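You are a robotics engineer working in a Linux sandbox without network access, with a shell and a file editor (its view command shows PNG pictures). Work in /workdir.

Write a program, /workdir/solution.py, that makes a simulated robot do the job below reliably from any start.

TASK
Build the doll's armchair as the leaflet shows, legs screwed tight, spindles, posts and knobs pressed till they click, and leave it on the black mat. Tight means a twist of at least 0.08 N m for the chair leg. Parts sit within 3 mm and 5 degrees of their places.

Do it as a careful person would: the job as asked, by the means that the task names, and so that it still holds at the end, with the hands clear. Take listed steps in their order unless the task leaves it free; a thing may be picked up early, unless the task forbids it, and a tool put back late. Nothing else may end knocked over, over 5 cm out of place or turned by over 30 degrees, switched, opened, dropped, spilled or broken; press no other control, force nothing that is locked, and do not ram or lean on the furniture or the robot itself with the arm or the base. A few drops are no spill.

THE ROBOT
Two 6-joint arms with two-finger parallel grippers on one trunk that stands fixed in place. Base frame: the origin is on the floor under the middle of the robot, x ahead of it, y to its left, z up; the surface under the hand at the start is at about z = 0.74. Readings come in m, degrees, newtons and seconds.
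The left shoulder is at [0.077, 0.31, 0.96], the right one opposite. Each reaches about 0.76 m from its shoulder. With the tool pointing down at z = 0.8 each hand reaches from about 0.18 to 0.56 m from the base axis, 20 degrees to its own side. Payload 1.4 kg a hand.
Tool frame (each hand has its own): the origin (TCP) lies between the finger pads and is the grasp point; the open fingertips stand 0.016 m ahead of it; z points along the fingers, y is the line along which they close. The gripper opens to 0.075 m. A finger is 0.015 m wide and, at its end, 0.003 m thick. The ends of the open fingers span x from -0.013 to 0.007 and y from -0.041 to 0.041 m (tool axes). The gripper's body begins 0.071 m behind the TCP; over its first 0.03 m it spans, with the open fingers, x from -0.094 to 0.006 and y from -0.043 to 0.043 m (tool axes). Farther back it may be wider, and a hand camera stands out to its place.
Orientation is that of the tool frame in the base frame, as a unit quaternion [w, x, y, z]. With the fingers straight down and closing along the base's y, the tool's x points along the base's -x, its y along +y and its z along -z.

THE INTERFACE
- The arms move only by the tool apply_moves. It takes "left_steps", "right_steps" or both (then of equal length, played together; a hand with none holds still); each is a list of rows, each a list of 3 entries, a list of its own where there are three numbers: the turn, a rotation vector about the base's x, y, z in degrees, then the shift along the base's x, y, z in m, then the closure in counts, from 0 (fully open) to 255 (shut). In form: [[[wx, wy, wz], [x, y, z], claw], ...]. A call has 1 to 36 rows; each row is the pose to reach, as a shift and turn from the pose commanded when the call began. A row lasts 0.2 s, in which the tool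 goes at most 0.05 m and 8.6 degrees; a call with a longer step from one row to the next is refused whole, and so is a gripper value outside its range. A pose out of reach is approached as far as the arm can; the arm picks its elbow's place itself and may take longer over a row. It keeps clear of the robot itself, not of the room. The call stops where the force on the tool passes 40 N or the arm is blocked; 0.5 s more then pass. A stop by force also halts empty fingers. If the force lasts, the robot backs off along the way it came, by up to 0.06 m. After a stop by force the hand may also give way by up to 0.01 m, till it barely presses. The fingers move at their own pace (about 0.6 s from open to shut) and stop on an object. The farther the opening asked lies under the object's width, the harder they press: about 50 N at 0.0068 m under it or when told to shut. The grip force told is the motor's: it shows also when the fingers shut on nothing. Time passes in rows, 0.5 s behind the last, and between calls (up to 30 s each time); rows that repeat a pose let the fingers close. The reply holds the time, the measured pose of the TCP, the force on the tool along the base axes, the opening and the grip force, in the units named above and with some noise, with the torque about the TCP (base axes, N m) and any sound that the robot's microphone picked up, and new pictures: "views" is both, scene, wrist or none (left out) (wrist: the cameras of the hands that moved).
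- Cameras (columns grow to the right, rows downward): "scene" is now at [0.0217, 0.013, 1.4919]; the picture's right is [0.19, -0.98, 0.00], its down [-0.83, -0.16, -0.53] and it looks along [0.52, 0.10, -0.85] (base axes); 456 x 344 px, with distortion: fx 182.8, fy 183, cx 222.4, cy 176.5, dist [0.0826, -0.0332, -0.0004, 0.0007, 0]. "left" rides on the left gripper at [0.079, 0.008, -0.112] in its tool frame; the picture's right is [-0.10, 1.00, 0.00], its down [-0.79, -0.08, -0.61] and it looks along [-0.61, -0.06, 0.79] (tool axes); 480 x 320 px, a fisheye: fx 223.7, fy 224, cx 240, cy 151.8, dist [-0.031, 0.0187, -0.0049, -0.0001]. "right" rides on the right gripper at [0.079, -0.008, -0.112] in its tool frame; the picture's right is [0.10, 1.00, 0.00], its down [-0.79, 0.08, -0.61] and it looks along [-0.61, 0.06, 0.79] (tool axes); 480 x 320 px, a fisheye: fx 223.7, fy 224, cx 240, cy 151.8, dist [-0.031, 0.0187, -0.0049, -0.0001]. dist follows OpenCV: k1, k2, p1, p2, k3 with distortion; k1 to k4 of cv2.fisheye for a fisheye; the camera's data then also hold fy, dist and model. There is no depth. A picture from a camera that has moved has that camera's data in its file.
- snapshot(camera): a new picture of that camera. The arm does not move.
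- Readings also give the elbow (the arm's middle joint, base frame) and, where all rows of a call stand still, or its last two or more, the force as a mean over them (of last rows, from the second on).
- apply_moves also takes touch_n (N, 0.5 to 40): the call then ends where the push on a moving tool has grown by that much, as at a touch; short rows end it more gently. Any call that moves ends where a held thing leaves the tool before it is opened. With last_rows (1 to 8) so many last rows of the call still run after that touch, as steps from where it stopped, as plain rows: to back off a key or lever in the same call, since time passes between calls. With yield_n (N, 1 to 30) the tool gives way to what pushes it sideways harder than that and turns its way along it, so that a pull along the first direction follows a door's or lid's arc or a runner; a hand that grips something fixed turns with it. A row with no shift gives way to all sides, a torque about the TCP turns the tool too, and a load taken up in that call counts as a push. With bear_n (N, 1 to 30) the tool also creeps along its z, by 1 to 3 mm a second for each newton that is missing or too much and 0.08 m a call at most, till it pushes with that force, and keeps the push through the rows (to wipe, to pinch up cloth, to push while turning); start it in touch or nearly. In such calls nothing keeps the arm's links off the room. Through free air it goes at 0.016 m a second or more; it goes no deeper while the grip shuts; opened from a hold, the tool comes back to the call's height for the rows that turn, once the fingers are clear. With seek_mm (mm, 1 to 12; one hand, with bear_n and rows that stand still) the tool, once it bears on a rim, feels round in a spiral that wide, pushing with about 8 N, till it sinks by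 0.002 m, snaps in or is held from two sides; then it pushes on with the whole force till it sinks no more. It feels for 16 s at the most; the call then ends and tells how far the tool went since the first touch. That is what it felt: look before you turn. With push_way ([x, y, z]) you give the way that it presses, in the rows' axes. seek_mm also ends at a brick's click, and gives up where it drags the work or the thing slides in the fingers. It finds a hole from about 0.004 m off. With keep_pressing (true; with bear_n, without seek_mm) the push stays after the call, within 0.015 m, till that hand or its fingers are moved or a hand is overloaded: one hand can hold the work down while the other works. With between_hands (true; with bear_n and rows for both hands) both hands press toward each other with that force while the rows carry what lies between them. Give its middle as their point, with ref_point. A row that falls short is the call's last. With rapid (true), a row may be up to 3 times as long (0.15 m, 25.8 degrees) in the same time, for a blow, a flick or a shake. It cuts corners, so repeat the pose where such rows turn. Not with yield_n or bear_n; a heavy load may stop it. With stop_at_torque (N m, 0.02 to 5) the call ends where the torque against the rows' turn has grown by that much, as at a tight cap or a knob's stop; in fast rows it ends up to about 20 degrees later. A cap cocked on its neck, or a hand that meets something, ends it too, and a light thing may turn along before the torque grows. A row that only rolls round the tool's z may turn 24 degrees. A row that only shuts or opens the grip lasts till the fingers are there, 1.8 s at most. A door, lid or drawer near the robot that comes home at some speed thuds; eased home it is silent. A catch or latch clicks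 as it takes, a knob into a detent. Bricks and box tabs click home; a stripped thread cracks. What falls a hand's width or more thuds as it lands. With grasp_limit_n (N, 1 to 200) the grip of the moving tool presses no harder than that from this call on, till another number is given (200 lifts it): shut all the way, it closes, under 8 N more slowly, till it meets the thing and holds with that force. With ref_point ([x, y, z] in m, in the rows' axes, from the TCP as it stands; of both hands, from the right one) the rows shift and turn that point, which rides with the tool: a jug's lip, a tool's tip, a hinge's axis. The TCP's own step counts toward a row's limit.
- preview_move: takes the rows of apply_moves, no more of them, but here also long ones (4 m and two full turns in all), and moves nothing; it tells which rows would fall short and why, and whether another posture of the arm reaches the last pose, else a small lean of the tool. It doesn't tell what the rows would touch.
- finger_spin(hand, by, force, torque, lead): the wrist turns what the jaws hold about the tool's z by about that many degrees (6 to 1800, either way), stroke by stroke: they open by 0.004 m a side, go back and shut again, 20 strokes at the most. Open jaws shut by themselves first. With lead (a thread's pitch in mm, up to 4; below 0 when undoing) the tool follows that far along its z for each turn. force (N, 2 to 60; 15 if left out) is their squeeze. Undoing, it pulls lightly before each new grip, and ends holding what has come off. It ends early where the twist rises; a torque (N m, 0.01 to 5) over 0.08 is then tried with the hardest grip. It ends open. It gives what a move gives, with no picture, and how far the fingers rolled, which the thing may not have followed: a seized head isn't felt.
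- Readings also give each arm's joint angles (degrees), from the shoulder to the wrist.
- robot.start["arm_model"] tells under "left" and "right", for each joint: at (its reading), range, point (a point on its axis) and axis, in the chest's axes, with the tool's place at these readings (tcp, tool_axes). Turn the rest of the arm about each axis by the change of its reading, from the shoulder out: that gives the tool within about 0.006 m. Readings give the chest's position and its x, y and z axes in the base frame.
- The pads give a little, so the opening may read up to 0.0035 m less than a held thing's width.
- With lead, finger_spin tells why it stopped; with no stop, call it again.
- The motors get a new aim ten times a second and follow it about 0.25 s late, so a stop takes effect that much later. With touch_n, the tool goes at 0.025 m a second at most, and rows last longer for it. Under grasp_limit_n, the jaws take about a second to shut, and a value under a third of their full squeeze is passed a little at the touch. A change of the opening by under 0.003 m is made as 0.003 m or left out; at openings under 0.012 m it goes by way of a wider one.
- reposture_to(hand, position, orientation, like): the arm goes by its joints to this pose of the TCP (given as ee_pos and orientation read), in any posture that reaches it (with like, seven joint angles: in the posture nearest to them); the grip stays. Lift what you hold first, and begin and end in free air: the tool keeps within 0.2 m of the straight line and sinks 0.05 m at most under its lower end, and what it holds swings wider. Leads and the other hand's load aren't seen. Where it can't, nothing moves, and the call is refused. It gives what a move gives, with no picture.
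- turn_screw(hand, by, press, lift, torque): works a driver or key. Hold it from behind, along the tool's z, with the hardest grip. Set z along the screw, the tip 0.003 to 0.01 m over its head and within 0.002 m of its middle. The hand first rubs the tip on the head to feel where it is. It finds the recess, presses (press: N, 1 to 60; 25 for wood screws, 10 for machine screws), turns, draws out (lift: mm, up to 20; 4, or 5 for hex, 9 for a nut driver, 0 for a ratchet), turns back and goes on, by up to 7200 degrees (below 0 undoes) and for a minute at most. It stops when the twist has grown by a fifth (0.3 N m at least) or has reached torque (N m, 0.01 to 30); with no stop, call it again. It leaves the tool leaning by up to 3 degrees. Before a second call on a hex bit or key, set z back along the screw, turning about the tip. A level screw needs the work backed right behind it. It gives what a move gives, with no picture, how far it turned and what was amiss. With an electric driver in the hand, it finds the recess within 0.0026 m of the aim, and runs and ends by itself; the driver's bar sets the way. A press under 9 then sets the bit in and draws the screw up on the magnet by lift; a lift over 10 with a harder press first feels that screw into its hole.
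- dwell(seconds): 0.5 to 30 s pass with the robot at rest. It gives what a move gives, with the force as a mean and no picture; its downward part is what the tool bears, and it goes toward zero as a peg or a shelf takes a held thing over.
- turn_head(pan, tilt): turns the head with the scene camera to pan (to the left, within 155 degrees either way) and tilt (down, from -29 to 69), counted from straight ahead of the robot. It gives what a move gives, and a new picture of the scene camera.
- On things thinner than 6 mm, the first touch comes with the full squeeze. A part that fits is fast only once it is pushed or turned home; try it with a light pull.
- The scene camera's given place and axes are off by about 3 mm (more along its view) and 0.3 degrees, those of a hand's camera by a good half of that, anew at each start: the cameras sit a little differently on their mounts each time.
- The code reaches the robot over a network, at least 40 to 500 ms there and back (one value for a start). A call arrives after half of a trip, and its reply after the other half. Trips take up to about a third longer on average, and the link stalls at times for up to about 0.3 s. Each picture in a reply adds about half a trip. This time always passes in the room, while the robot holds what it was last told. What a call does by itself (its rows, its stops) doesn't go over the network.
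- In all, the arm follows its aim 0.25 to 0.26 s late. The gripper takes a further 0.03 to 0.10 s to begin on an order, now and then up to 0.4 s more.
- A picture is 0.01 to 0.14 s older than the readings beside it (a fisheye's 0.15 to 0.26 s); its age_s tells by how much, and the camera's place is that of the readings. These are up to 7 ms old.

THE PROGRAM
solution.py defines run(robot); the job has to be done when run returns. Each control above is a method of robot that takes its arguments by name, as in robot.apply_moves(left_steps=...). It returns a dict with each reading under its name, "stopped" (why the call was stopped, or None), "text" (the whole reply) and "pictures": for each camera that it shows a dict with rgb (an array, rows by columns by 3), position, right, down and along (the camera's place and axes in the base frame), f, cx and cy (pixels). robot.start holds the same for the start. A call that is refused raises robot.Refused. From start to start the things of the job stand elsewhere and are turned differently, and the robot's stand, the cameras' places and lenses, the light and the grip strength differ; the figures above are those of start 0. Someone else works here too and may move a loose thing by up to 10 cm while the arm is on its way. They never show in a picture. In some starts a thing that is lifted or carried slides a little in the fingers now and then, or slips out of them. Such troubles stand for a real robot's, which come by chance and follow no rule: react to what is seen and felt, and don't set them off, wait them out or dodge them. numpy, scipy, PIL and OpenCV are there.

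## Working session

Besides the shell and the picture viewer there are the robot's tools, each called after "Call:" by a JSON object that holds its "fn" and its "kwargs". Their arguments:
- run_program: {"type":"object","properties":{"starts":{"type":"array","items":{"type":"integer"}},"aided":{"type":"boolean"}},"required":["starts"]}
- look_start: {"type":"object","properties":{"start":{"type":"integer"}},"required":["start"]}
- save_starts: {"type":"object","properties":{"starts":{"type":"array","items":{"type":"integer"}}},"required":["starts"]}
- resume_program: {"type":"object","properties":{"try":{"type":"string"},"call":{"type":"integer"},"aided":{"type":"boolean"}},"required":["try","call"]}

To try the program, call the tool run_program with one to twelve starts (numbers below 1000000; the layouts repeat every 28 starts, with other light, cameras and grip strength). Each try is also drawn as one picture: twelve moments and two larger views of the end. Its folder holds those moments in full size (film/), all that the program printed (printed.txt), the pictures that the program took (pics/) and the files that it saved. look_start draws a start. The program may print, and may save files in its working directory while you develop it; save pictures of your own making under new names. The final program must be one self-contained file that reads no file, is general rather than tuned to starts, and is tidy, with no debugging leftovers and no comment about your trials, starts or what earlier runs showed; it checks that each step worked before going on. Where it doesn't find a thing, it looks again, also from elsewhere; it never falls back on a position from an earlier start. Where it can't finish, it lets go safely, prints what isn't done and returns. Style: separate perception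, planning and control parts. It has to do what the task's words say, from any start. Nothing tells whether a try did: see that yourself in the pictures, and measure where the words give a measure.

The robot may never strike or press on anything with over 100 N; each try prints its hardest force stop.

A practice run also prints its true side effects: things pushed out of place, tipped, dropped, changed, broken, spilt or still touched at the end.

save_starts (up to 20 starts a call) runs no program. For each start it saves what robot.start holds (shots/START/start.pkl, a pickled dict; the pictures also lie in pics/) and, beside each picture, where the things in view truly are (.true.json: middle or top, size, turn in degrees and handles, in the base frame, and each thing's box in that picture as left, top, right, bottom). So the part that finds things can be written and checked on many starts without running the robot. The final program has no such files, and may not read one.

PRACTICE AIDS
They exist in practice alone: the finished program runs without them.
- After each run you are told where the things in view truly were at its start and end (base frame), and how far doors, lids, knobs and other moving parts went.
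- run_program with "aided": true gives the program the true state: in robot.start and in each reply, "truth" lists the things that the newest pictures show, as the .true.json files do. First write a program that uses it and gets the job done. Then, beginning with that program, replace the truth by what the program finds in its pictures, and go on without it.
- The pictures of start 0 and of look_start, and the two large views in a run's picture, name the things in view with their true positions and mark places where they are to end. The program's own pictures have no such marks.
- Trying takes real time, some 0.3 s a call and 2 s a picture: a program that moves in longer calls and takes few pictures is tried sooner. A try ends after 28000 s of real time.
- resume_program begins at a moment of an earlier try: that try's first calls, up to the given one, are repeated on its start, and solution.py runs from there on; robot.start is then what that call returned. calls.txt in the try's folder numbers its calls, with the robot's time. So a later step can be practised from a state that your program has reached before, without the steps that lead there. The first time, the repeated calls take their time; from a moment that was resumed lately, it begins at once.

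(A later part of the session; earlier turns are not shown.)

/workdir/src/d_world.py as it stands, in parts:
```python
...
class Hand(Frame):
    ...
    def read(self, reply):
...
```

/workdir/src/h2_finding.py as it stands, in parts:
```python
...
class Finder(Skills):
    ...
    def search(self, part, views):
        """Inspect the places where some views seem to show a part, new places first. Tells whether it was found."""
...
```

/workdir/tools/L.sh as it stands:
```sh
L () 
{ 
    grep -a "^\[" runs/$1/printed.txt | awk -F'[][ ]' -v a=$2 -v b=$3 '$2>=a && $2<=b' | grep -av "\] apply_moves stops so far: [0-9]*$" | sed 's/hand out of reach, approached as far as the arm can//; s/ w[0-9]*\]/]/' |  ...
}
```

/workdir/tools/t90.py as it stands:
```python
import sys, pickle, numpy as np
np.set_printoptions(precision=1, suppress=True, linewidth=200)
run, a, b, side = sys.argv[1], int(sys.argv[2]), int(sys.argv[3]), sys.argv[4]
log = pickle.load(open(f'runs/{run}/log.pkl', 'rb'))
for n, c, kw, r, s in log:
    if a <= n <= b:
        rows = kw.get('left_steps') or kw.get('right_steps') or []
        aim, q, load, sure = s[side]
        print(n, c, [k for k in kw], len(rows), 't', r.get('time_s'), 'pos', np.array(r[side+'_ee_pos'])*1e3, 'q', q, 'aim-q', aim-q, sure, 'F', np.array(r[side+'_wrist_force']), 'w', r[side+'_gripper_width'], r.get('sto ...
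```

```bash
cd /workdir && cat src/c_vision.py | sed -n 1,230p
```

```text
# ======================================================================================
# Perception: cameras, and fitting the outlines of known things to pictures.
# ======================================================================================

PIXEL_ORIGIN = -0.5
EDGE_NOISE = 1.0


class View(Frame):
    """A picture and the pose of the camera that took it."""

    def __init__(self, picture, local=None, doubt=None, parent=None):
        super().__init__(self.reported(picture) if local is None else local, doubt, parent)
        self.focal = vec(picture["f"], picture.get("fy", picture["f"]))
        self.middle = vec(picture["cx"], picture["cy"])
        self.dist = vec(picture["dist"])
        self.fisheye = picture["model"] == "fisheye"
        self.rgb = np.asarray(picture["rgb"], np.float32)
        self.size = vec(self.rgb.shape[1], self.rgb.shape[0])
        self.smooth = cv2.GaussianBlur(self.rgb, (0, 0), 0.6)

    @staticmethod
    def reported(picture):
        u, _, vt = np.linalg.svd(np.stack([picture[k] for k in ("right", "down", "along")], 1))
        return pose(picture["position"], u @ vt)

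    def _bend(self, r):
        k = self.dist
        r = np.minimum(r, 1.7)
        if self.fisheye:
            return 1 + r ** 2 * (k[0] + r ** 2 * (k[1] + r ** 2 * (k[2] + r ** 2 * k[3])))
        return 1 + r ** 2 * (k[0] + r ** 2 * (k[1] + r ** 2 * k[4]))

    def _skew(self, m):
        if self.fisheye:
            return 0.0
        x, y, (p1, p2) = m[..., 0], m[..., 1], self.dist[2:4]
        return np.stack([2 * p1 * x * y + p2 * (3 * x * x + y * y), p1 * (x * x + 3 * y * y) + 2 * p2 * x * y], -1)

    def project(self, points):
        local = carry(inverse(self.T), points)
        off = np.hypot(local[..., 0], local[..., 1]) + 1e-12
        r = np.arctan2(off, local[..., 2])
        if not self.fisheye:
            r = np.tan(np.minimum(r, 1.3))
        m = local[..., :2] * (r / off)[..., None]
        return (m * self._bend(r)[..., None] + self._skew(m)) * self.focal + self.middle + PIXEL_ORIGIN

    def rays(self, pixels):
        bent = (np.asarray(pixels, float) - self.middle - PIXEL_ORIGIN) / self.focal
        m = bent
        for _ in range(6):
            m = (bent - self._skew(m)) / self._bend(np.linalg.norm(m, axis=-1))[..., None]
        r = np.linalg.norm(m, axis=-1, keepdims=True) + 1e-12
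        angle = r if self.fisheye else np.arctan(r)
        return np.concatenate([m / r * np.sin(angle), np.cos(angle)], -1) @ self.T[:3, :3].T

    def on_level(self, pixels, z):
        rays = self.rays(pixels)
        return self.position + rays * ((z - self.position[2]) / rays[..., 2:])

    def shows(self, pixels, margin=3):
        inside = ((pixels > margin) & (pixels < self.size - 1 - margin)).all(-1)
        if self.fisheye:
            inside &= np.linalg.norm(pixels - self.size / 2, axis=-1) < 0.49 * self.size[0] - margin
        return inside

    def bares(self, points, scene):
        """Which points are in the picture with nothing in front of them."""
        return self.shows(self.project(points), 15) & in_sight(self.position, points, scene)

    def colours(self, pixels):
        pixels = np.asarray(pixels, np.float32)
        grid = pixels.reshape(len(pixels), -1, 2)
        found = cv2.remap(self.smooth, grid, None, cv2.INTER_CUBIC, borderMode=cv2.BORDER_REPLICATE)
        return found.reshape(pixels.shape[:-1] + (3,))


def tint(rgb):
    """Log colour ratios and log brightness. Their differences do not depend on exposure or colour cast."""
    log = np.log(np.maximum(rgb, 0) + 6.0)
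    return np.stack([log[..., 0] - log[..., 1], log[..., 1] - log[..., 2], log.mean(-1) / 4], -1)


def cast(eye, rays, things):
    """For each ray, the range and the tint of the first thing that it meets."""
    ranges, tints = np.full(len(rays), np.inf), np.full((len(rays), 3), np.nan)
    for thing in things:
        back = inverse(thing.T)
        local_eye, local_rays = carry(back, eye), rays @ back[:3, :3].T
        for shape in thing.shapes:
            to_centre = shape.centre - local_eye
            near = np.flatnonzero(to_centre @ to_centre - np.maximum(local_rays @ to_centre, 0) ** 2 < shape.radius ** 2)
            if len(near):
                met = shape.range_along(local_eye, local_rays[near])
                first = met < ranges[near]
                ranges[near[first]] = met[first]
                tints[near[first]] = TINTS.get(shape.material, np.nan)
    return ranges, tints


def in_sight(eye, points, things):
    """Which points an eye sees past some things."""
    return cast(eye, unit(points - eye), things)[0] > np.linalg.norm(points - eye, axis=1)


class Outline:
    """Points on the outlines that some things should show in a view, and the edges found across them."""

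    STEP = 0.5

    def __init__(self, view, things, scene, pitch=4.0):
        self.view, self.things = view, things
        points, tangents, owners, creased = [np.zeros((0, 3))], [np.zeros((0, 3))], [np.zeros(0, int)], [np.zeros(0, bool)]
        for index, thing in enumerate(things):
            T = thing.T
            eye = carry(inverse(T), view.position)
            for shape in thing.shapes:
                for p, t in shape.outline(eye, pitch / view.focal[0]):
                    points.append(carry(T, p))
                    tangents.append(t @ T[:3, :3].T)
                    owners.append(np.full(len(p), index))
                    creased.append(np.full(len(p), isinstance(shape, Board)))
        on = view.shows(view.project(np.concatenate(points)))
        points, tangents, owners, creased = (np.concatenate(values)[on] for values in (points, tangents, owners, creased))
        pixels = view.project(points)
        along = unit(view.project(points + 1e-4 * tangents) - pixels)
        normals = along[:, ::-1] * (1, -1)
        depth = np.linalg.norm(points - view.position, axis=1)
        sides = [cast(view.position, view.rays(pixels + side * normals), scene) for side in (-2.0, 2.0)]
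        slack = 0.004 + 0.03 * depth
        near, far = np.minimum(sides[0][0], sides[1][0]), np.maximum(sides[0][0], sides[1][0])
        contrast = (sides[1][1] - sides[0][1])[:, :2]
        seam = ~creased & (far < depth + slack) & (contrast == 0).all(1)
        on = (near > depth - 3 * slack) & (far > depth - slack) & ~seam
        self.points, self.owners, self.pixels = points[on], owners[on], pixels[on]
        self.along, self.normals = along[on], normals[on]
        self.contrast = contrast[on]

    def jacobian(self, frames):
        """How far each point moves across its edge, in pixels, for a twist of each frame."""
        moved = [self.view.project(self.points + 1e-5 * axis) - self.pixels for axis in np.eye(3)]
        gradient = np.stack([(m * self.normals).sum(1) for m in moved], 1) / 1e-5
        blocks = []
        for frame in frames:
            T = frame.T
            moves = vec([frame in thing.lineage() for thing in self.things])[self.owners] - (frame in self.view.lineage())
            block = np.c_[np.cross(self.points - origin(T), gradient) @ T[:3, :3], gradient @ T[:3, :3]]
            blocks.append(block * moves[:, None])
        return blocks

    def edges(self, reach):
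        """For offsets across each point: how well an edge there suits it, and that edge's exact offset."""
        offsets = np.arange(-reach - 2, reach + 2 + self.STEP, self.STEP)
        if not len(self.pixels):
            return np.zeros((0, len(offsets) - 8)), np.zeros((0, len(offsets) - 8))
        line = self.pixels[:, None] + offsets[:, None] * self.normals[:, None]
        strips = [self.view.colours(line + k * self.along[:, None]) for k in (-1.2, 0, 1.2)]
        profile = np.mean(strips, 0)
        brightness = (profile[:, 8:] + profile[:, :-8]).mean(-1) / 2
        slope = np.linalg.norm(profile[:, 2:] - profile[:, :-2], axis=-1)
        before, here, after = slope[:, 2:-4], slope[:, 3:-3], slope[:, 4:-2]
        peak = (here > before) & (here >= after)
        exact = offsets[4:-4] + self.STEP * np.where(peak, (after - before) / (2 * (2 * here - before - after) + 1e-6), 0)
        askew = np.linalg.norm(strips[2] - strips[0], axis=-1)[:, 4:-4] / 2.4
        strength = np.maximum(here - 0.7 * askew - 1.5, 0) / (2.5 + 0.04 * brightness)
        hue = tint(profile)[..., :2]
        misfit = np.linalg.norm(hue[:, 8:] - hue[:, :-8] - self.contrast[:, None], axis=-1)
        allowed = 0.1 + 0.4 * np.linalg.norm(self.contrast, axis=-1, keepdims=True) + 0.1 * ~self.contrast.any(-1, keepdims=True)
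        suits = np.nan_to_num(0.1 + 0.9 * np.exp(-0.5 * (misfit / allowed) ** 2), nan=0.6)
        return peak * self.view.shows(line[:, 4:-4], 1) * suits * strength ** 2 / (1 + strength ** 2), exact

    def support(self, thing=None):
        """The share of a thing's outline that the picture bears out, and the number of points judged."""
        on = np.ones(len(self.points), bool) if thing is None else self.owners == self.things.index(thing)
        if not on.any():
            return 0.0, 0
        merit, exact = self.edges(2)
        return float(np.minimum(2 * merit * (np.abs(exact) < 1.0), 1).max(1)[on].mean()), int(on.sum())


def share_found(outlines, things):
    """The share of these things' outlines that some pictures bear out."""
    shares, counts = vec([outline.support(thing) for outline in outlines for thing in things]).T
    return shares @ counts / (counts.sum() + 2)


def best_offsets(J, mean, merit, exact, reach, trials):
    """The unknowns x, with prior N(mean, I), for which the offsets J x meet the most edges."""
    rows = np.arange(len(J))
    starts = [np.zeros(len(mean))]
    width = 1.5
    if trials:
        width = max(1.5, reach / 7)
        field = gaussian_filter1d(maximum_filter1d(merit, int(2 * width) | 1, axis=1), 2 * width, axis=1)
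        guesses = mean + np.random.default_rng(0).standard_normal((trials, len(mean))) * 1.2
        some = rows[::1 + len(rows) // 500]
        cells = np.clip((guesses @ J[some].T + reach) / Outline.STEP + 0.5, 0, field.shape[1] - 1).astype(int)
        starts += list(guesses[np.argsort(-field[some, cells].sum(1))[:7]])
    order = np.argsort(-merit, axis=1)[:, :6]
    merit, exact = merit[rows[:, None], order], exact[rows[:, None], order]
    results = []
    for x in starts:
        for sigma in np.geomspace(width * 1.3, 0.55, 9 if trials else 5):
            weight = merit * np.exp(-0.5 * ((exact - (J @ x)[:, None]) / sigma) ** 2)
            score = np.log1p(weight.sum(1) / 0.15).sum()
            weight /= weight.sum(1, keepdims=True) + 0.15
            noise = max(EDGE_NOISE, sigma) ** 2
            information = J.T @ (J * weight.sum(1)[:, None]) / noise
            x = np.linalg.solve(information + np.eye(len(x)), J.T @ (weight * exact).sum(1) / noise + mean)
        results.append((0.3 * score - 0.5 * length(x - mean) ** 2, x, information))
    return max(results, key=lambda result: result[0])[1:]


def fit(frames, sightings, rounds=3):
    """Adjust uncertain frames so that outlines meet edges. A sighting is (view, things to match, things that hide)."""
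    priors = [frame.local for frame in frames]
    roots = [frame.doubt for frame in frames]
    state = np.zeros(6 * len(frames))
    for attempt in range(rounds):
        outlines = [Outline(*sighting) for sighting in sightings]
        J = np.vstack([np.hstack([block @ root for block, root in zip(outline.jacobian(frames), roots)])
                       for outline in outlines])
        if not len(J):
            return outlines
        wide = float(np.clip(3 * np.percentile(np.linalg.norm(J, axis=1), 80), 4, 30))
        reach = int(wide if attempt == 0 else 4 if attempt == rounds - 1 else max(4, wide / 3))
        merit, exact = map(np.vstack, zip(*[outline.edges(reach) for outline in outlines]))
```

```bash
cd /workdir && python3 tools/t90.py 020_start84 752 759 left | cut -c1-200; python3 -c "
import cv2,numpy as np
a=[cv2.resize(cv2.imread('runs/020_start84/look/%04d.jpg'%n),None,fx=.7,fy=.7) for n in (745,754,757)]
a.append(0*a[0]); cv2.imwrite('/tmp/a.jpg',np.vstack([np.hstack(a[:2]),np.hstack(a[2:])]))"; grep -a "^\[75[5-7] " runs/020_start84/printed.txt | cut -c1-300; sed -n 755,757p runs/020_start84/calls.txt | cut -c1-200
```

```text
752 apply_moves ['left_steps'] 23 t 1720.2 pos [642.2 328.8 792.6] q [  3.6  60.   60.8  26.8   1.1 -12.9] aim-q [-0.3 -1.4  1.2 -0.9  0.1 -0.4] True F [ 6.9  0.  -1.5] w 0.03 None
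753 apply_moves ['left_steps'] 11 t 1723.2 pos [664.6 336.  790.8] q [ 11.4  68.2  50.4  29.1 -40.8  44.2] aim-q [ 0.5  0.2  0.6 -0.3 -0.5  0.4] True F [-7.3 -3.8  1. ] w 0.03 None
755 apply_moves ['left_steps'] 14 t 1727.9 pos [659.7 350.5 787.3] q [  0.8  77.9  25.7  50.3  22.7 -31.6] aim-q [-0.4 -1.5  2.6 -1.6  1.  -0.4] True F [ 7.4 -0.2 -0.3] w 0.03 None
756 apply_moves ['left_steps'] 3 t 1729.1 pos [666.8 351.7 798.4] q [  0.8  75.3  29.3  47.   23.2 -31.6] aim-q [-0.2 -0.2  0.2  0.4  0.5  0.2] True F [-0.7 -0.5 -0.2] w 0.03 None
758 apply_moves ['left_steps'] 2 t 1732.4 pos [664.  351.8 795.1] q [  0.8  75.5  29.3  47.4  23.3 -31.7] aim-q [-0.2 -0.4  0.2 -0.   0.3  0.2] True F [-7.1  0.1  0.1] w 0.03 None
759 apply_moves ['right_steps'] 2 t 1733.5 pos [664.1 351.8 795.2] q [  0.8  75.6  29.1  47.5  23.3 -31.7] aim-q [-0.2 -0.5  0.4 -0.1  0.3  0.2] True F [-6.8  0.1 -1.6] w 0.03 None
[757 1729s w2478] look 0.01/120 | l  r[-0.04 -0.09  0.01] t[-0.8  0.3 -0.5]
[757 1729s w2479] identify 0.89 knob loose [0.716 0.306 0.749] x-81 z[-0.14  0.93 -0.34]
[757 1729s w2479] ##  inspect [0.675 0.328 0.749] True knob loose [0.716 0.306 0.749] x-81 z[-0.14  0.93 -0.34]
[757 1729s w2480] ## TROUBLE no way to bring the knob to its place plan_carry < bring < mount < persist
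755 1727.9 s apply_moves
756 1729.1 s apply_moves
757 1729.5 s snapshot
```

View /tmp/a.jpg

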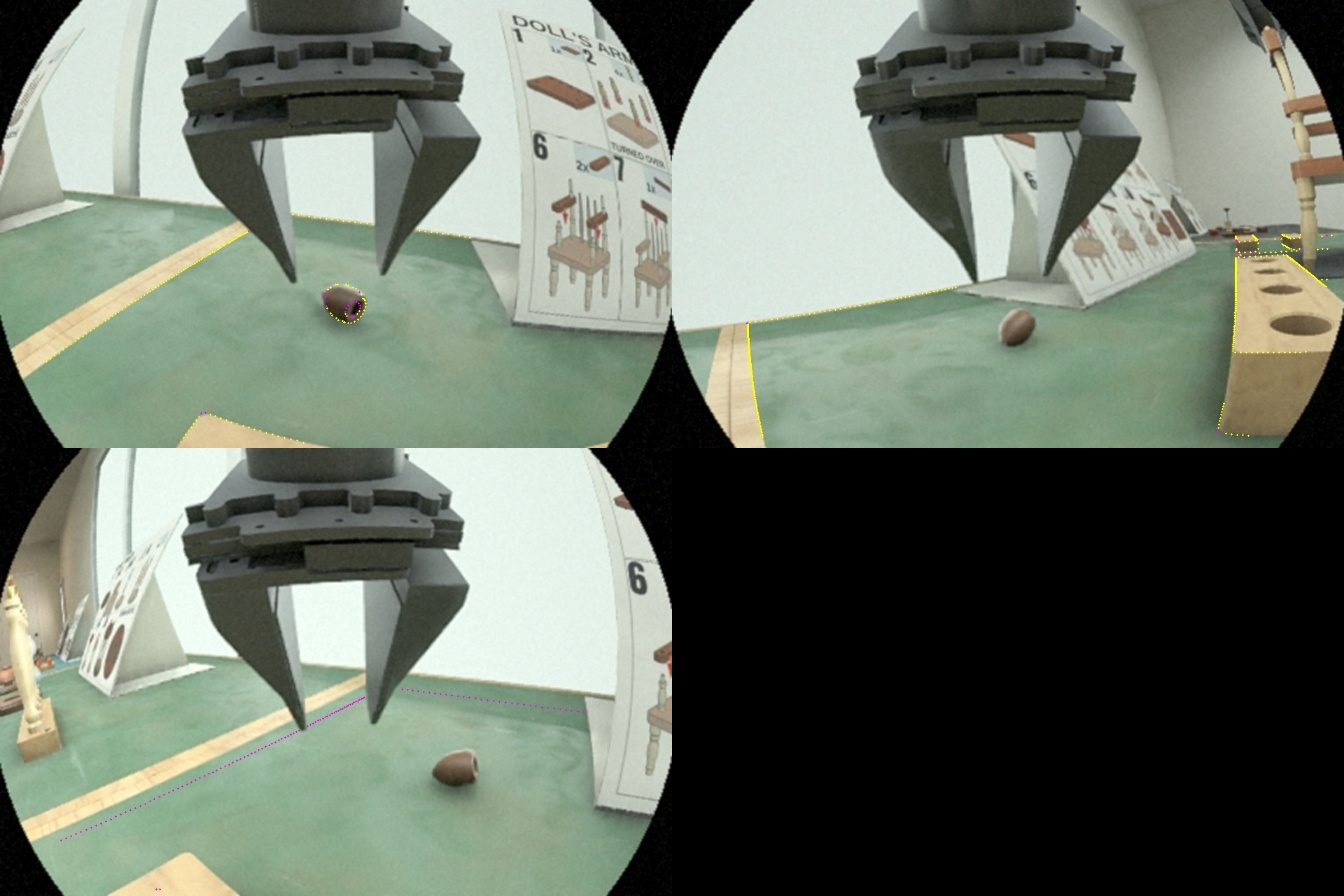

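```bash
cd /workdir && . tools/L.sh; L 020_start98 548 575 190; echo; L 020_start106 676 684 190
```

```text
[550 1248s] look 0.86/630 0.88/830 | l  r[-0.11 -0.12  0.04] t[0.5 0.  0.3] | r  r[-0.07  0.06 -0.07] t[-0.3  0.1 -0.5] | short post 0.74 r[-0.64 -0.75  0.02] t[ 2.1 -0.5 -0.9] | seat 0.85 r
[551 1252s] right [0.4599 0.1478 0.9363] q [49. 51. 48. 40. -2.  3.] lag [-0.3  0.3 -1.   0.3  0.4  0.2] F [7.7 8.5 2. ] M [-0.09  0.03  0.04] w 16.4 miss [-0.7  0.3  2.3] [ 0.4 -0.  -0.1]
[553 1252s] look 0.85/605 0.88/884 | l  r[ 0.04 -0.05 -0.03] t[-0.  0.  0.] | r  r[0.06 0.2  0.02] t[1.2 0.4 1.4] | short post 0.71 r[0.04 0.11 0.  ] t[-0.2  0.   0.2] | seat 0.86 r[0.02 0. 
[557 1258s]   settle False short post pins [[6.7, 0.4, 22.9]] tilt [-0.  -1.6  0. ] F [3.1 4.5 1.5] click False
[558 1260s] right [0.4628 0.1505 0.9252] q [49. 50. 51. 36. -2.  2.] lag [-0.3  1.7 -1.1  1.5  0.5  0.3] F [3.6 3.7 3.9] M [-0.13  0.11  0.02] w 16.4 miss [2.3 3.  3.2] [ 1.  -0.8  0.1]
[558 1260s]   rel short post pins [[5.3, 0.6, 8.3]] tilt [ 0.1 -1.3  0.1] F [3.6 3.7 3.9] click False
[558 1260s] ##  engaged 12.0 short post pins [[5.3, 0.6, 8.3]] tilt [ 0.1 -1.3  0.1] F [3.6 3.7 3.9] click False
[559 1262s] right [0.4627 0.1504 0.9249] q [49. 50. 52. 35. -2.  3.] lag [-0.3  2.  -0.4  2.1  0.3  0.3] F [4.  5.  6.3] M [-0.12  0.13  0.04] w 16.4 miss [2.1 2.9 8.9] [ 1.2 -0.9 -0. ]
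[559 1262s]   rel short post pins [[5.3, 0.8, 8.0]] tilt [ 0.2 -1.5 -0. ] F [4.  5.  6.3] click False
[560 1269s] ##   push 19.0 short post pins [[5.9, 1.3, 7.8]] tilt [ 0.4 -1.7 -0.2] F [-1.7 -2.4  2.9] click False 
[561 1274s] apply_moves stopped in row 22 (right hand): the arm was blocked; the commanded pose is now the measured one
[561 1274s] ##   push 25.0 short post pins [[11.6, 2.3, 9.0]] tilt [ 0.6 -2.8 -0. ] F [-2.1 -2.8  0.9] click False stopped in row 22 (right hand): the arm was blocked; the commanded pose is 
[564 1276s] look 0.85/598 0.88/891 | l  r[ 0.07  0.03 -0.02] t[ 0.5 -0.1 -0.1] | r  r[ 0.17 -0.39  0.17] t[-2.4 -2.  -1.2] | short post 0.75 r[0.13 3.19 0.02] t[-3.9  0.1  0.3] | seat 0.85 r
[564 1276s] ## TROUBLE the short post is not in its hole insert < mount < persist
[572 1290s] look 0.85/703 0.90/883 | l  r[ 0.04 -0.13 -0.07] t[-0.3  0.7 -0.1] | r  r[-0.02 -0.04 -0.18] t[ 0.   1.  -0.2] | short post 0.77 r[0.01 0.03 0.  ] t[0.6 0.  0.2] | seat 0.86 r[0.
[573 1294s] right [0.46   0.1486 0.9272] q [ 51.  50.  52.  37. -14.  16.] lag [-0.3 -1.1 -0.4  0.   0.5  0.2] F [3.5 5.2 0.9] M [-0.09 -0.01  0.02] w 16.4 miss [-0.3  0.4 -6.2] [-0.3  0.4 -
[575 1294s] look 0.85/696 0.88/875 | l  r[ 0.04  0.03 -0.03] t[ 0.   0.1 -0.1] | r  r[-0.04  0.07 -0.06] t[0.8 0.4 0.1] | short post 0.73 r[0.03 0.31 0.  ] t[ 0.1  0.1 -0. ] | seat 0.85 r[ 0

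[676 1494s] look 0.85/733 0.91/981 | l  r[-0.01  0.03  0.03] t[ 0.2  0.1 -0.1] | r  r[-0.04 -0.01 -0.01] t[-0.1 -0.3  0.9] | short post 0.76 r[-0.05  0.17  0.  ] t[-0.1 -0.  -0.6] | seat 0.8
[676 1494s]   settle True short post pins [[-0.8, 0.5, 13.1]] tilt [-0.1  0.6  0. ] F [1.5 1.6 2.3] click False
[677 1497s] right [0.3295 0.1331 0.9258] q [ 56.  37.  68.  45.  10. -12.] lag [-0.3 -0.1  0.9 -1.4  0.4  0.1] F [3.6 4.8 4.2] M [-0.2   0.03  0.02] w 16.4 miss [-0.3 -1.4  4.6] [-0.1 -0.1 -
[677 1497s]   rel short post pins [[-1.4, -0.2, 9.6]] tilt [-0.1  0.  -0.2] F [3.6 4.8 4.2] click False
[677 1497s] ##   landed 12.0 short post pins [[-1.4, -0.2, 9.6]] tilt [-0.1  0.  -0.2] F [3.6 4.8 4.2] click False
[679 1508s] right [0.3299 0.1332 0.925 ] q [ 56.  38.  67.  46.  10. -11.] lag [ 0.1 -0.5  1.1 -1.3 -0.2 -0.2] F [2.8 4.2 5.1] M [-0.15  0.1  -0.02] w 16.4 miss [ 0.1 -1.3  1.8] [-0.3  0.1 -
[679 1508s]   rel short post pins [[-1.6, -0.4, 8.7]] tilt [ 0.   0.3 -0.3] F [2.8 4.2 5.1] click False
[679 1508s] ##   scrubbed short post pins [[-1.6, -0.4, 8.7]] tilt [ 0.   0.3 -0.3] F [2.8 4.2 5.1] click False
[679 1508s] ##  engaged 12.0 short post pins [[-1.6, -0.4, 8.7]] tilt [ 0.   0.3 -0.3] F [2.8 4.2 5.1] click False
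[680 1510s] right [0.3298 0.1361 0.9249] q [ 56.  37.  69.  44.  10. -12.] lag [ 0.4  0.9  1.4 -1.3  0.3 -0.6] F [2.3 2.8 5.6] M [-0.2   0.08 -0.06] w 16.4 miss [0.  1.7 9.7] [ 0.7 -0.4 -0. 
[680 1510s]   rel short post pins [[2.5, 0.2, 8.8]] tilt [-0.2 -0.8 -0. ] F [2.3 2.8 5.6] click False
[681 1514s] apply_moves right : row 19 (row 19: the arm would meet the other arm; short by 0.004 m and 1.0 degrees) | heard: snap
[681 1514s] ##   push 19.0 short post pins [[-2.3, 0.6, -9.1]] tilt [-0.4  0.6  0.5] F [ 1.   0.5 17.2] click True out of reach, approached as far as the arm can: row 19 (row 19: the arm wou
[684 1520s] right [0.3193 0.1047 0.9487] q [ 55.  32.  71.  50.  10. -13.] lag [-0.3 -0.9 -0.9  0.1  0.3 -0.6] F [-1.3 -0.6 -2.4] M [ 0.03 -0.05 -0.1 ] w 28.3 miss [-1.  -2.1 -4.2] [-0.8  0.
[684 1520s] CHECKPOINT ## mounted short post
```

```bash
cd /workdir && python3 tools/t90.py 020_start98 551 558 right | cut -c1-200; grep -ac "settle False" runs/020_*/printed.txt | tr '\n' ' '; grep -ac "settle True" runs/020_*/printed.txt | tr '\n' ' '; echo; grep -a "settle False .*pins" runs/020_*/printed.txt | sed 's/runs.020_start//; s/printed.txt//; s/ tilt.*//; s/ w[0-9]*\]/]/; s/settle False//' | awk '{printf "%s | ", $0} NR%2==0{print ""}' | cut -c1-220 | head -50
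```

```text
551 apply_moves ['right_steps'] 11 t 1252.2 pos [460.6 148.4 941.3] q [48.7 50.7 47.5 40.4 -2.1  2.7] aim-q [-0.3  0.3 -1.   0.3  0.4  0.2] True F [7.7 8.5 2. ] w 0.0164 None
554 apply_moves ['right_steps'] 2 t 1254.2 pos [460.6 147.3 932.9] q [48.7 50.8 49.  39.3 -2.1  2.5] aim-q [-0.3  1.1 -1.7  0.8 -0.3 -0.3] True F [3.1 4.1 1.9] w 0.0164 None
555 apply_moves ['right_steps'] 2 t 1255.3 pos [460.2 147.  935.8] q [48.7 50.8 48.7 39.6 -2.5  2.5] aim-q [-0.3 -0.1 -2.4  1.6 -0.2 -0.3] True F [5.9 5.8 0. ] w 0.0164 None
556 apply_moves ['right_steps'] 2 t 1256.4 pos [460.6 147.  942.2] q [48.7 50.4 48.3 40.  -2.4  2.4] aim-q [-0.3  0.2 -2.7  1.5  0.6 -0.2] True F [-0.1 -0.7 -2.6] w 0.0164 None
557 apply_moves ['right_steps'] 2 t 1257.5 pos [464.6 151.8 948.4] q [48.7 50.4 47.7 39.  -2.4  2.4] aim-q [-0.3  1.6 -2.3  1.1  0.7 -0.2] True F [3.1 4.5 1.5] w 0.0164 None
558 apply_moves ['right_steps'] 9 t 1260.0 pos [463.7 150.9 933.2] q [48.7 50.2 51.2 36.  -2.3  2.4] aim-q [-0.3  1.7 -1.1  1.5  0.5  0.3] True F [3.6 3.7 3.9] w 0.0164 None
runs/020_start101/printed.txt:17 runs/020_start104/printed.txt:11 runs/020_start105/printed.txt:15 runs/020_start106/printed.txt:19 runs/020_start108/printed.txt:7 runs/020_start109/printed.txt:26 runs/020_start110/printed.txt:15 runs/020_start111/printed.txt:25 runs/020_start84/printed.txt:10 runs/020_start86/printed.txt:10 runs/020_start88/printed.txt:18 runs/020_start98/printed.txt:14 runs/020_start101/printed.txt:62 runs/020_start104/printed.txt:63 runs/020_start105/printed.txt:61 runs/020_start106/printed.txt:55 runs/020_start108/printed.txt:72 runs/020_start109/printed.txt:57 runs/020_start110/printed.txt:56 runs/020_start111/printed.txt:59 runs/020_start84/printed.txt:62 runs/020_start86/printed.txt:63 runs/020_start88/printed.txt:63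 runs/020_start98/printed.txt:61 
101/:[67 161s]    leg pins [[-1.9, 0.3, 10.2]] | 101/:[252 639s]    leg pins [[-0.8, 0.7, 11.6]] | 
101/:[342 831s]    leg pins [[0.3, 0.1, 12.5]] | 101/:[486 1219s]    spindle pins [[0.7, -0.5, 15.3]] | 
101/:[662 1602s]    arm pins [[-38.9, -0.3, 85.3], [49.1, -0.4, 85.6]] | 101/:[698 1691s]    arm pins [[-38.4, 0.7, 84.6], [49.6, 0.8, 84.7]] | 
101/:[806 1945s]    knob pins [[-0.1, -2.3, 14.8]] | 101/:[816 1966s]    knob pins [[1.2, 0.4, 17.1]] | 
104/:[89 218s]    leg pins [[0.2, -0.2, 13.5]] | 104/:[176 434s]    leg pins [[-2.5, -0.7, 10.8]] | 
104/:[260 678s]    leg pins [[-1.1, 0.3, 13.7]] | 104/:[605 1543s]    short post pins [[1.4, -0.1, 18.5]] | 
104/:[691 1751s]    arm pins [[-39.3, 0.1, 120.7], [48.7, 0.4, 120.6]] | 104/:[817 2070s]    knob pins [[-0.2, 0.7, 15.1]] | 
105/:[250 580s]    leg pins [[1.2, 0.7, 13.2]] | 105/:[561 1266s]    tall post pins [[-1.1, 1.4, 13.3]] | 
105/:[588 1319s]    short post pins [[-0.2, -0.2, 14.1]] | 105/:[777 1740s]    knob pins [[1.3, 1.5, 17.7]] | 
105/:[826 1837s]    knob pins [[0.5, 1.1, 10.8]] | 106/:[293 638s]    leg pins [[0.8, 0.9, 14.3]] | 
106/:[533 1169s]    spindle pins [[0.2, 1.5, 16.7]] | 106/:[555 1223s]    spindle pins [[1.7, 0.3, 14.7]] | 
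106/:[583 1284s]    spindle pins [[0.6, -0.2, 15.4]] | 106/:[745 1651s]    arm pins [[-39.8, -1.3, 120.9], [48.2, -0.7, 120.9]] | 
106/:[752 1662s]    arm pins [[-40.7, 0.2, 84.2], [47.3, -0.1, 84.3]] | 106/:[837 1840s]    arm pins [[-41.2, 1.0, 81.4], [46.8, 1.0, 80.9]] | 
106/:[847 1862s]    arm pins [[-39.9, 0.8, 18.4], [48.1, 0.8, 18.2]] | 106/:[878 1925s]    crest pins [[0.9, 64.8, 40.2], [0.8, -63.2, 40.1]] | 
106/:[888 1949s]    crest pins [[0.4, 64.0, 40.8], [0.5, -64.0, 40.4]] | 106/:[946 2070s]    knob pins [[1.8, -0.5, 18.4]] | 
106/:[977 2136s]    knob pins [[-0.2, -0.9, 17.9]] | 108/:[194 449s]    leg pins [[0.0, -0.5, 12.6]] | 
109/:[72 199s]    leg pins [[0.1, -0.0, 14.1]] | 109/:[575 1404s]    tall post pins [[1.9, -0.7, 14.8]] | 
109/:[632 1552s]    short post pins [[0.3, -2.2, 15.9]] | 109/:[720 1765s]    arm pins [[-40.2, -0.3, 122.6], [47.8, -0.6, 122.9]] | 
109/:[728 1777s]    arm pins [[-40.6, -0.6, 80.5], [47.4, -0.7, 79.8]] | 109/:[789 1921s]    arm pins [[-41.7, 0.0, 116.9], [46.3, -0.0, 115.6]] | 
109/:[846 2064s]    crest pins [[-2.9, 66.6, 38.5], [-2.0, -61.4, 39.3]] | 110/:[78 206s]    leg pins [[-3.2, -0.9, 11.8]] | 
110/:[238 632s]    leg pins [[-0.3, -1.4, 13.0]] | 110/:[471 1238s]    spindle pins [[2.7, 0.6, 16.1]] | 
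110/:[574 1483s]    short post pins [[-2.2, -0.2, 12.7]] | 110/:[623 1611s]    arm pins [[-40.2, 0.3, 119.2], [47.8, 0.6, 118.8]] | 
110/:[631 1625s]    arm pins [[-39.4, -0.5, 81.6], [48.6, -0.4, 81.2]] | 110/:[690 1764s]    arm pins [[-37.6, -0.4, 82.7], [50.4, -0.4, 83.3]] | 
110/:[778 1997s]    knob pins [[-1.0, 0.0, 11.8]] | 111/:[110 279s]    leg pins [[-0.3, -0.0, 11.0]] | 
111/:[195 486s]    leg pins [[1.3, 0.2, 16.2]] | 111/:[382 955s]    leg pins [[1.1, -0.7, 14.8]] | 
111/:[545 1356s]    spindle pins [[-0.8, -2.9, 14.8]] | 111/:[555 1378s]    spindle pins [[0.7, 0.8, 15.2]] | 
111/:[574 1420s]    spindle pins [[0.9, 0.3, 14.5]] | 111/:[609 1491s]    spindle pins [[2.6, -4.7, 18.1]] | 
111/:[665 1622s]    tall post pins [[-1.4, -0.1, 13.1]] | 111/:[692 1683s]    tall post pins [[-2.8, -0.6, 14.0]] | 
111/:[719 1750s]    short post pins [[1.1, 0.0, 15.4]] | 111/:[746 1815s]    short post pins [[1.4, -1.1, 15.7]] | 
111/:[774 1891s]    arm pins [[-40.8, -0.3, 119.0], [47.2, -0.2, 118.3]] | 111/:[826 2013s]    arm pins [[-39.1, 0.1, 124.6], [48.9, 0.4, 124.4]] | 
111/:[913 2239s]    knob pins [[1.1, -1.1, 18.9]] | 111/:[957 2365s]    knob pins [[-0.8, -0.2, 17.2]] | 
84/:[170 376s]    leg pins [[2.1, 0.5, 14.9]] | 84/:[265 624s]    leg pins [[-0.4, -0.9, 12.3]] | 
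84/:[658 1515s]    arm pins [[-38.7, -1.2, 19.7], [49.3, -1.2, 19.7]] | 84/:[702 1611s]    arm pins [[-39.3, 1.2, 82.3], [48.7, 1.5, 82.1]] | 
86/:[585 1279s]    tall post pins [[1.5, -2.1, 14.6]] | 86/:[614 1347s]    short post pins [[-1.4, 0.2, 11.3]] | 
86/:[685 1501s]    arm pins [[-39.7, 0.1, 18.3], [48.3, -0.1, 18.0]] | 86/:[750 1625s]    crest pins [[-0.8, 64.5, 42.8], [-0.6, -63.5, 42.5]] | 
86/:[760 1653s]    crest pins [[0.8, 64.3, 17.6], [0.6, -63.7, 17.1]] | 88/:[61 136s]    leg pins [[-1.7, -1.5, 11.4]] | 
88/:[159 336s]    leg pins [[0.1, -0.1, 12.6]] | 88/:[469 1078s]    spindle pins [[1.1, -0.6, 17.0]] | 
88/:[523 1189s]    spindle pins [[1.6, 0.9, 14.3]] | 88/:[553 1246s]    tall post pins [[1.1, -1.2, 15.9]] | 
88/:[735 1630s]    arm pins [[-40.4, -0.4, 79.8], [47.6, -0.4, 79.2]] | 88/:[786 1741s]    crest pins [[0.0, 63.6, 41.3], [-0.0, -64.4, 41.1]] | 
98/:[75 172s]    leg pins [[-3.7, -0.6, 11.5]] | 98/:[557 1258s]    short post pins [[6.7, 0.4, 22.9]] | 
98/:[603 1349s]    short post pins [[0.8, -0.4, 16.5]] | 98/:[650 1448s]    arm pins [[-36.2, 1.8, 118.4], [51.8, 1.7, 119.0]] | 
98/:[660 1471s]    arm pins [[-40.8, -2.0, 83.5], [47.2, -2.2, 83.2]] | 98/:[699 1544s]    arm pins [[-38.7, 0.8, 81.9], [49.3, 1.1, 81.7]] | 
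98/:[737 1625s]    crest pins [[0.1, 64.1, 15.9], [-0.2, -63.9, 15.2]] | 98/:[762 1673s]    knob pins [[-0.1, -1.7, 16.7]] | 
98/:[771 1692s]    knob pins [[0.5, -1.7, 19.4]] | 98/:[825 1854s]    knob pins [[0.6, -0.5, 15.5]] | 
```

```bash
cd /workdir && cat > /tmp/m.py <<'EOF'
import re,glob,numpy as np,ast
rows=[]
for f in sorted(glob.glob('runs/020_*/printed.txt')+glob.glob('runs/018_*/printed.txt')):
    L=open(f,errors='ignore').read().split('\n')
    for i,l in enumerate(L):
        m=re.search(r'^\[(\d+).*engaged ([\d.]+) (.*?) pins (\[\[.*?\]\])',l)
        if m:
            p=np.array(ast.literal_eval(m[4])); name=m[3]
            ref={'arm':[[-39.5,0],[48.5,0]],'crest':[[0,64],[0,-64]]}.get(name,[[0,0]])
            d=np.linalg.norm(p[:,:2]-ref,axis=1).max(); depth=float(m[2])-p[:,2].max()
            nxt=next((x for x in L[i+1:] if 'mounted' in x or 'TROUBLE' in x),'')
            rows.append((d,depth,name,f[5:17],m[1],nxt.split('##')[-1][:40]))
d=np.array([r[0] for r in rows]); print(len(d), np.percentile(d,[50,90,97,99]))
for r in rows:
    if r[0]>3.0 or r[1]<3.6: print('%.1f %.1f'%r[:2],*r[2:])
EOF
python3 /tmp/m.py
```

```text
483 [0.72801099 2.13210513 4.21946462 6.0681499 ]
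3.5 11.9 arm 018_start58/ 751  mounted arm
4.1 11.4 arm 018_start58/ 758  mounted arm
5.5 15.7 arm 018_start58/ 798  mounted arm
4.1 9.4 knob 018_start58/ 945  TROUBLE the knob is not home verify < i
1.1 3.5 tall post 018_start60/ 642  mounted tall post
3.1 10.2 knob 018_start61/ 993  mounted knob
1.0 3.6 short post 018_start62/ 637  mounted short post
4.9 11.7 tall post 018_start68/ 554  mounted tall post
5.0 12.2 arm 018_start71/ 742  mounted arm
6.0 12.9 arm 018_start71/ 751  mounted arm
6.9 13.4 arm 018_start71/ 819  mounted arm
2.8 3.5 short post 018_start72/ 686  mounted short post
3.0 9.7 knob 018_start81/ 948  TROUBLE the knob is not home verify < i
4.8 12.3 spindle 020_start101 516  mounted spindle
4.7 23.1 arm 020_start101 665  mounted arm
0.5 3.1 arm 020_start101 671  mounted arm
4.1 11.9 spindle 020_start104 514  mounted spindle
0.4 3.1 spindle 020_start106 584  mounted spindle
1.6 3.3 short post 020_start106 679  mounted short post
9.6 7.7 arm 020_start106 830  mounted arm
13.8 8.8 arm 020_start106 840  mounted arm
3.2 13.2 arm 020_start108 705  mounted arm
0.4 3.6 arm 020_start108 710  mounted arm
8.4 11.4 tall post 020_start109 578  mounted tall post
2.0 3.4 tall post 020_start109 605  mounted tall post
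6.5 12.7 crest 020_start109 856  mounted crest
4.3 11.7 tall post 020_start110 526  mounted tall post
0.6 3.1 spindle 020_start111 583  mounted spindle
0.6 3.1 short post 020_start111 747  mounted short post
3.7 9.6 tall post 020_start84/ 547  mounted tall post
3.7 12.1 spindle 020_start86/ 512  mounted spindle
3.3 10.0 spindle 020_start88/ 472  mounted spindle
5.3 3.7 short post 020_start98/ 558  TROUBLE the short post is not in its ho
4.9 18.8 arm 020_start98/ 653  mounted arm
5.1 18.1 crest 020_start98/ 731  mounted crest
```

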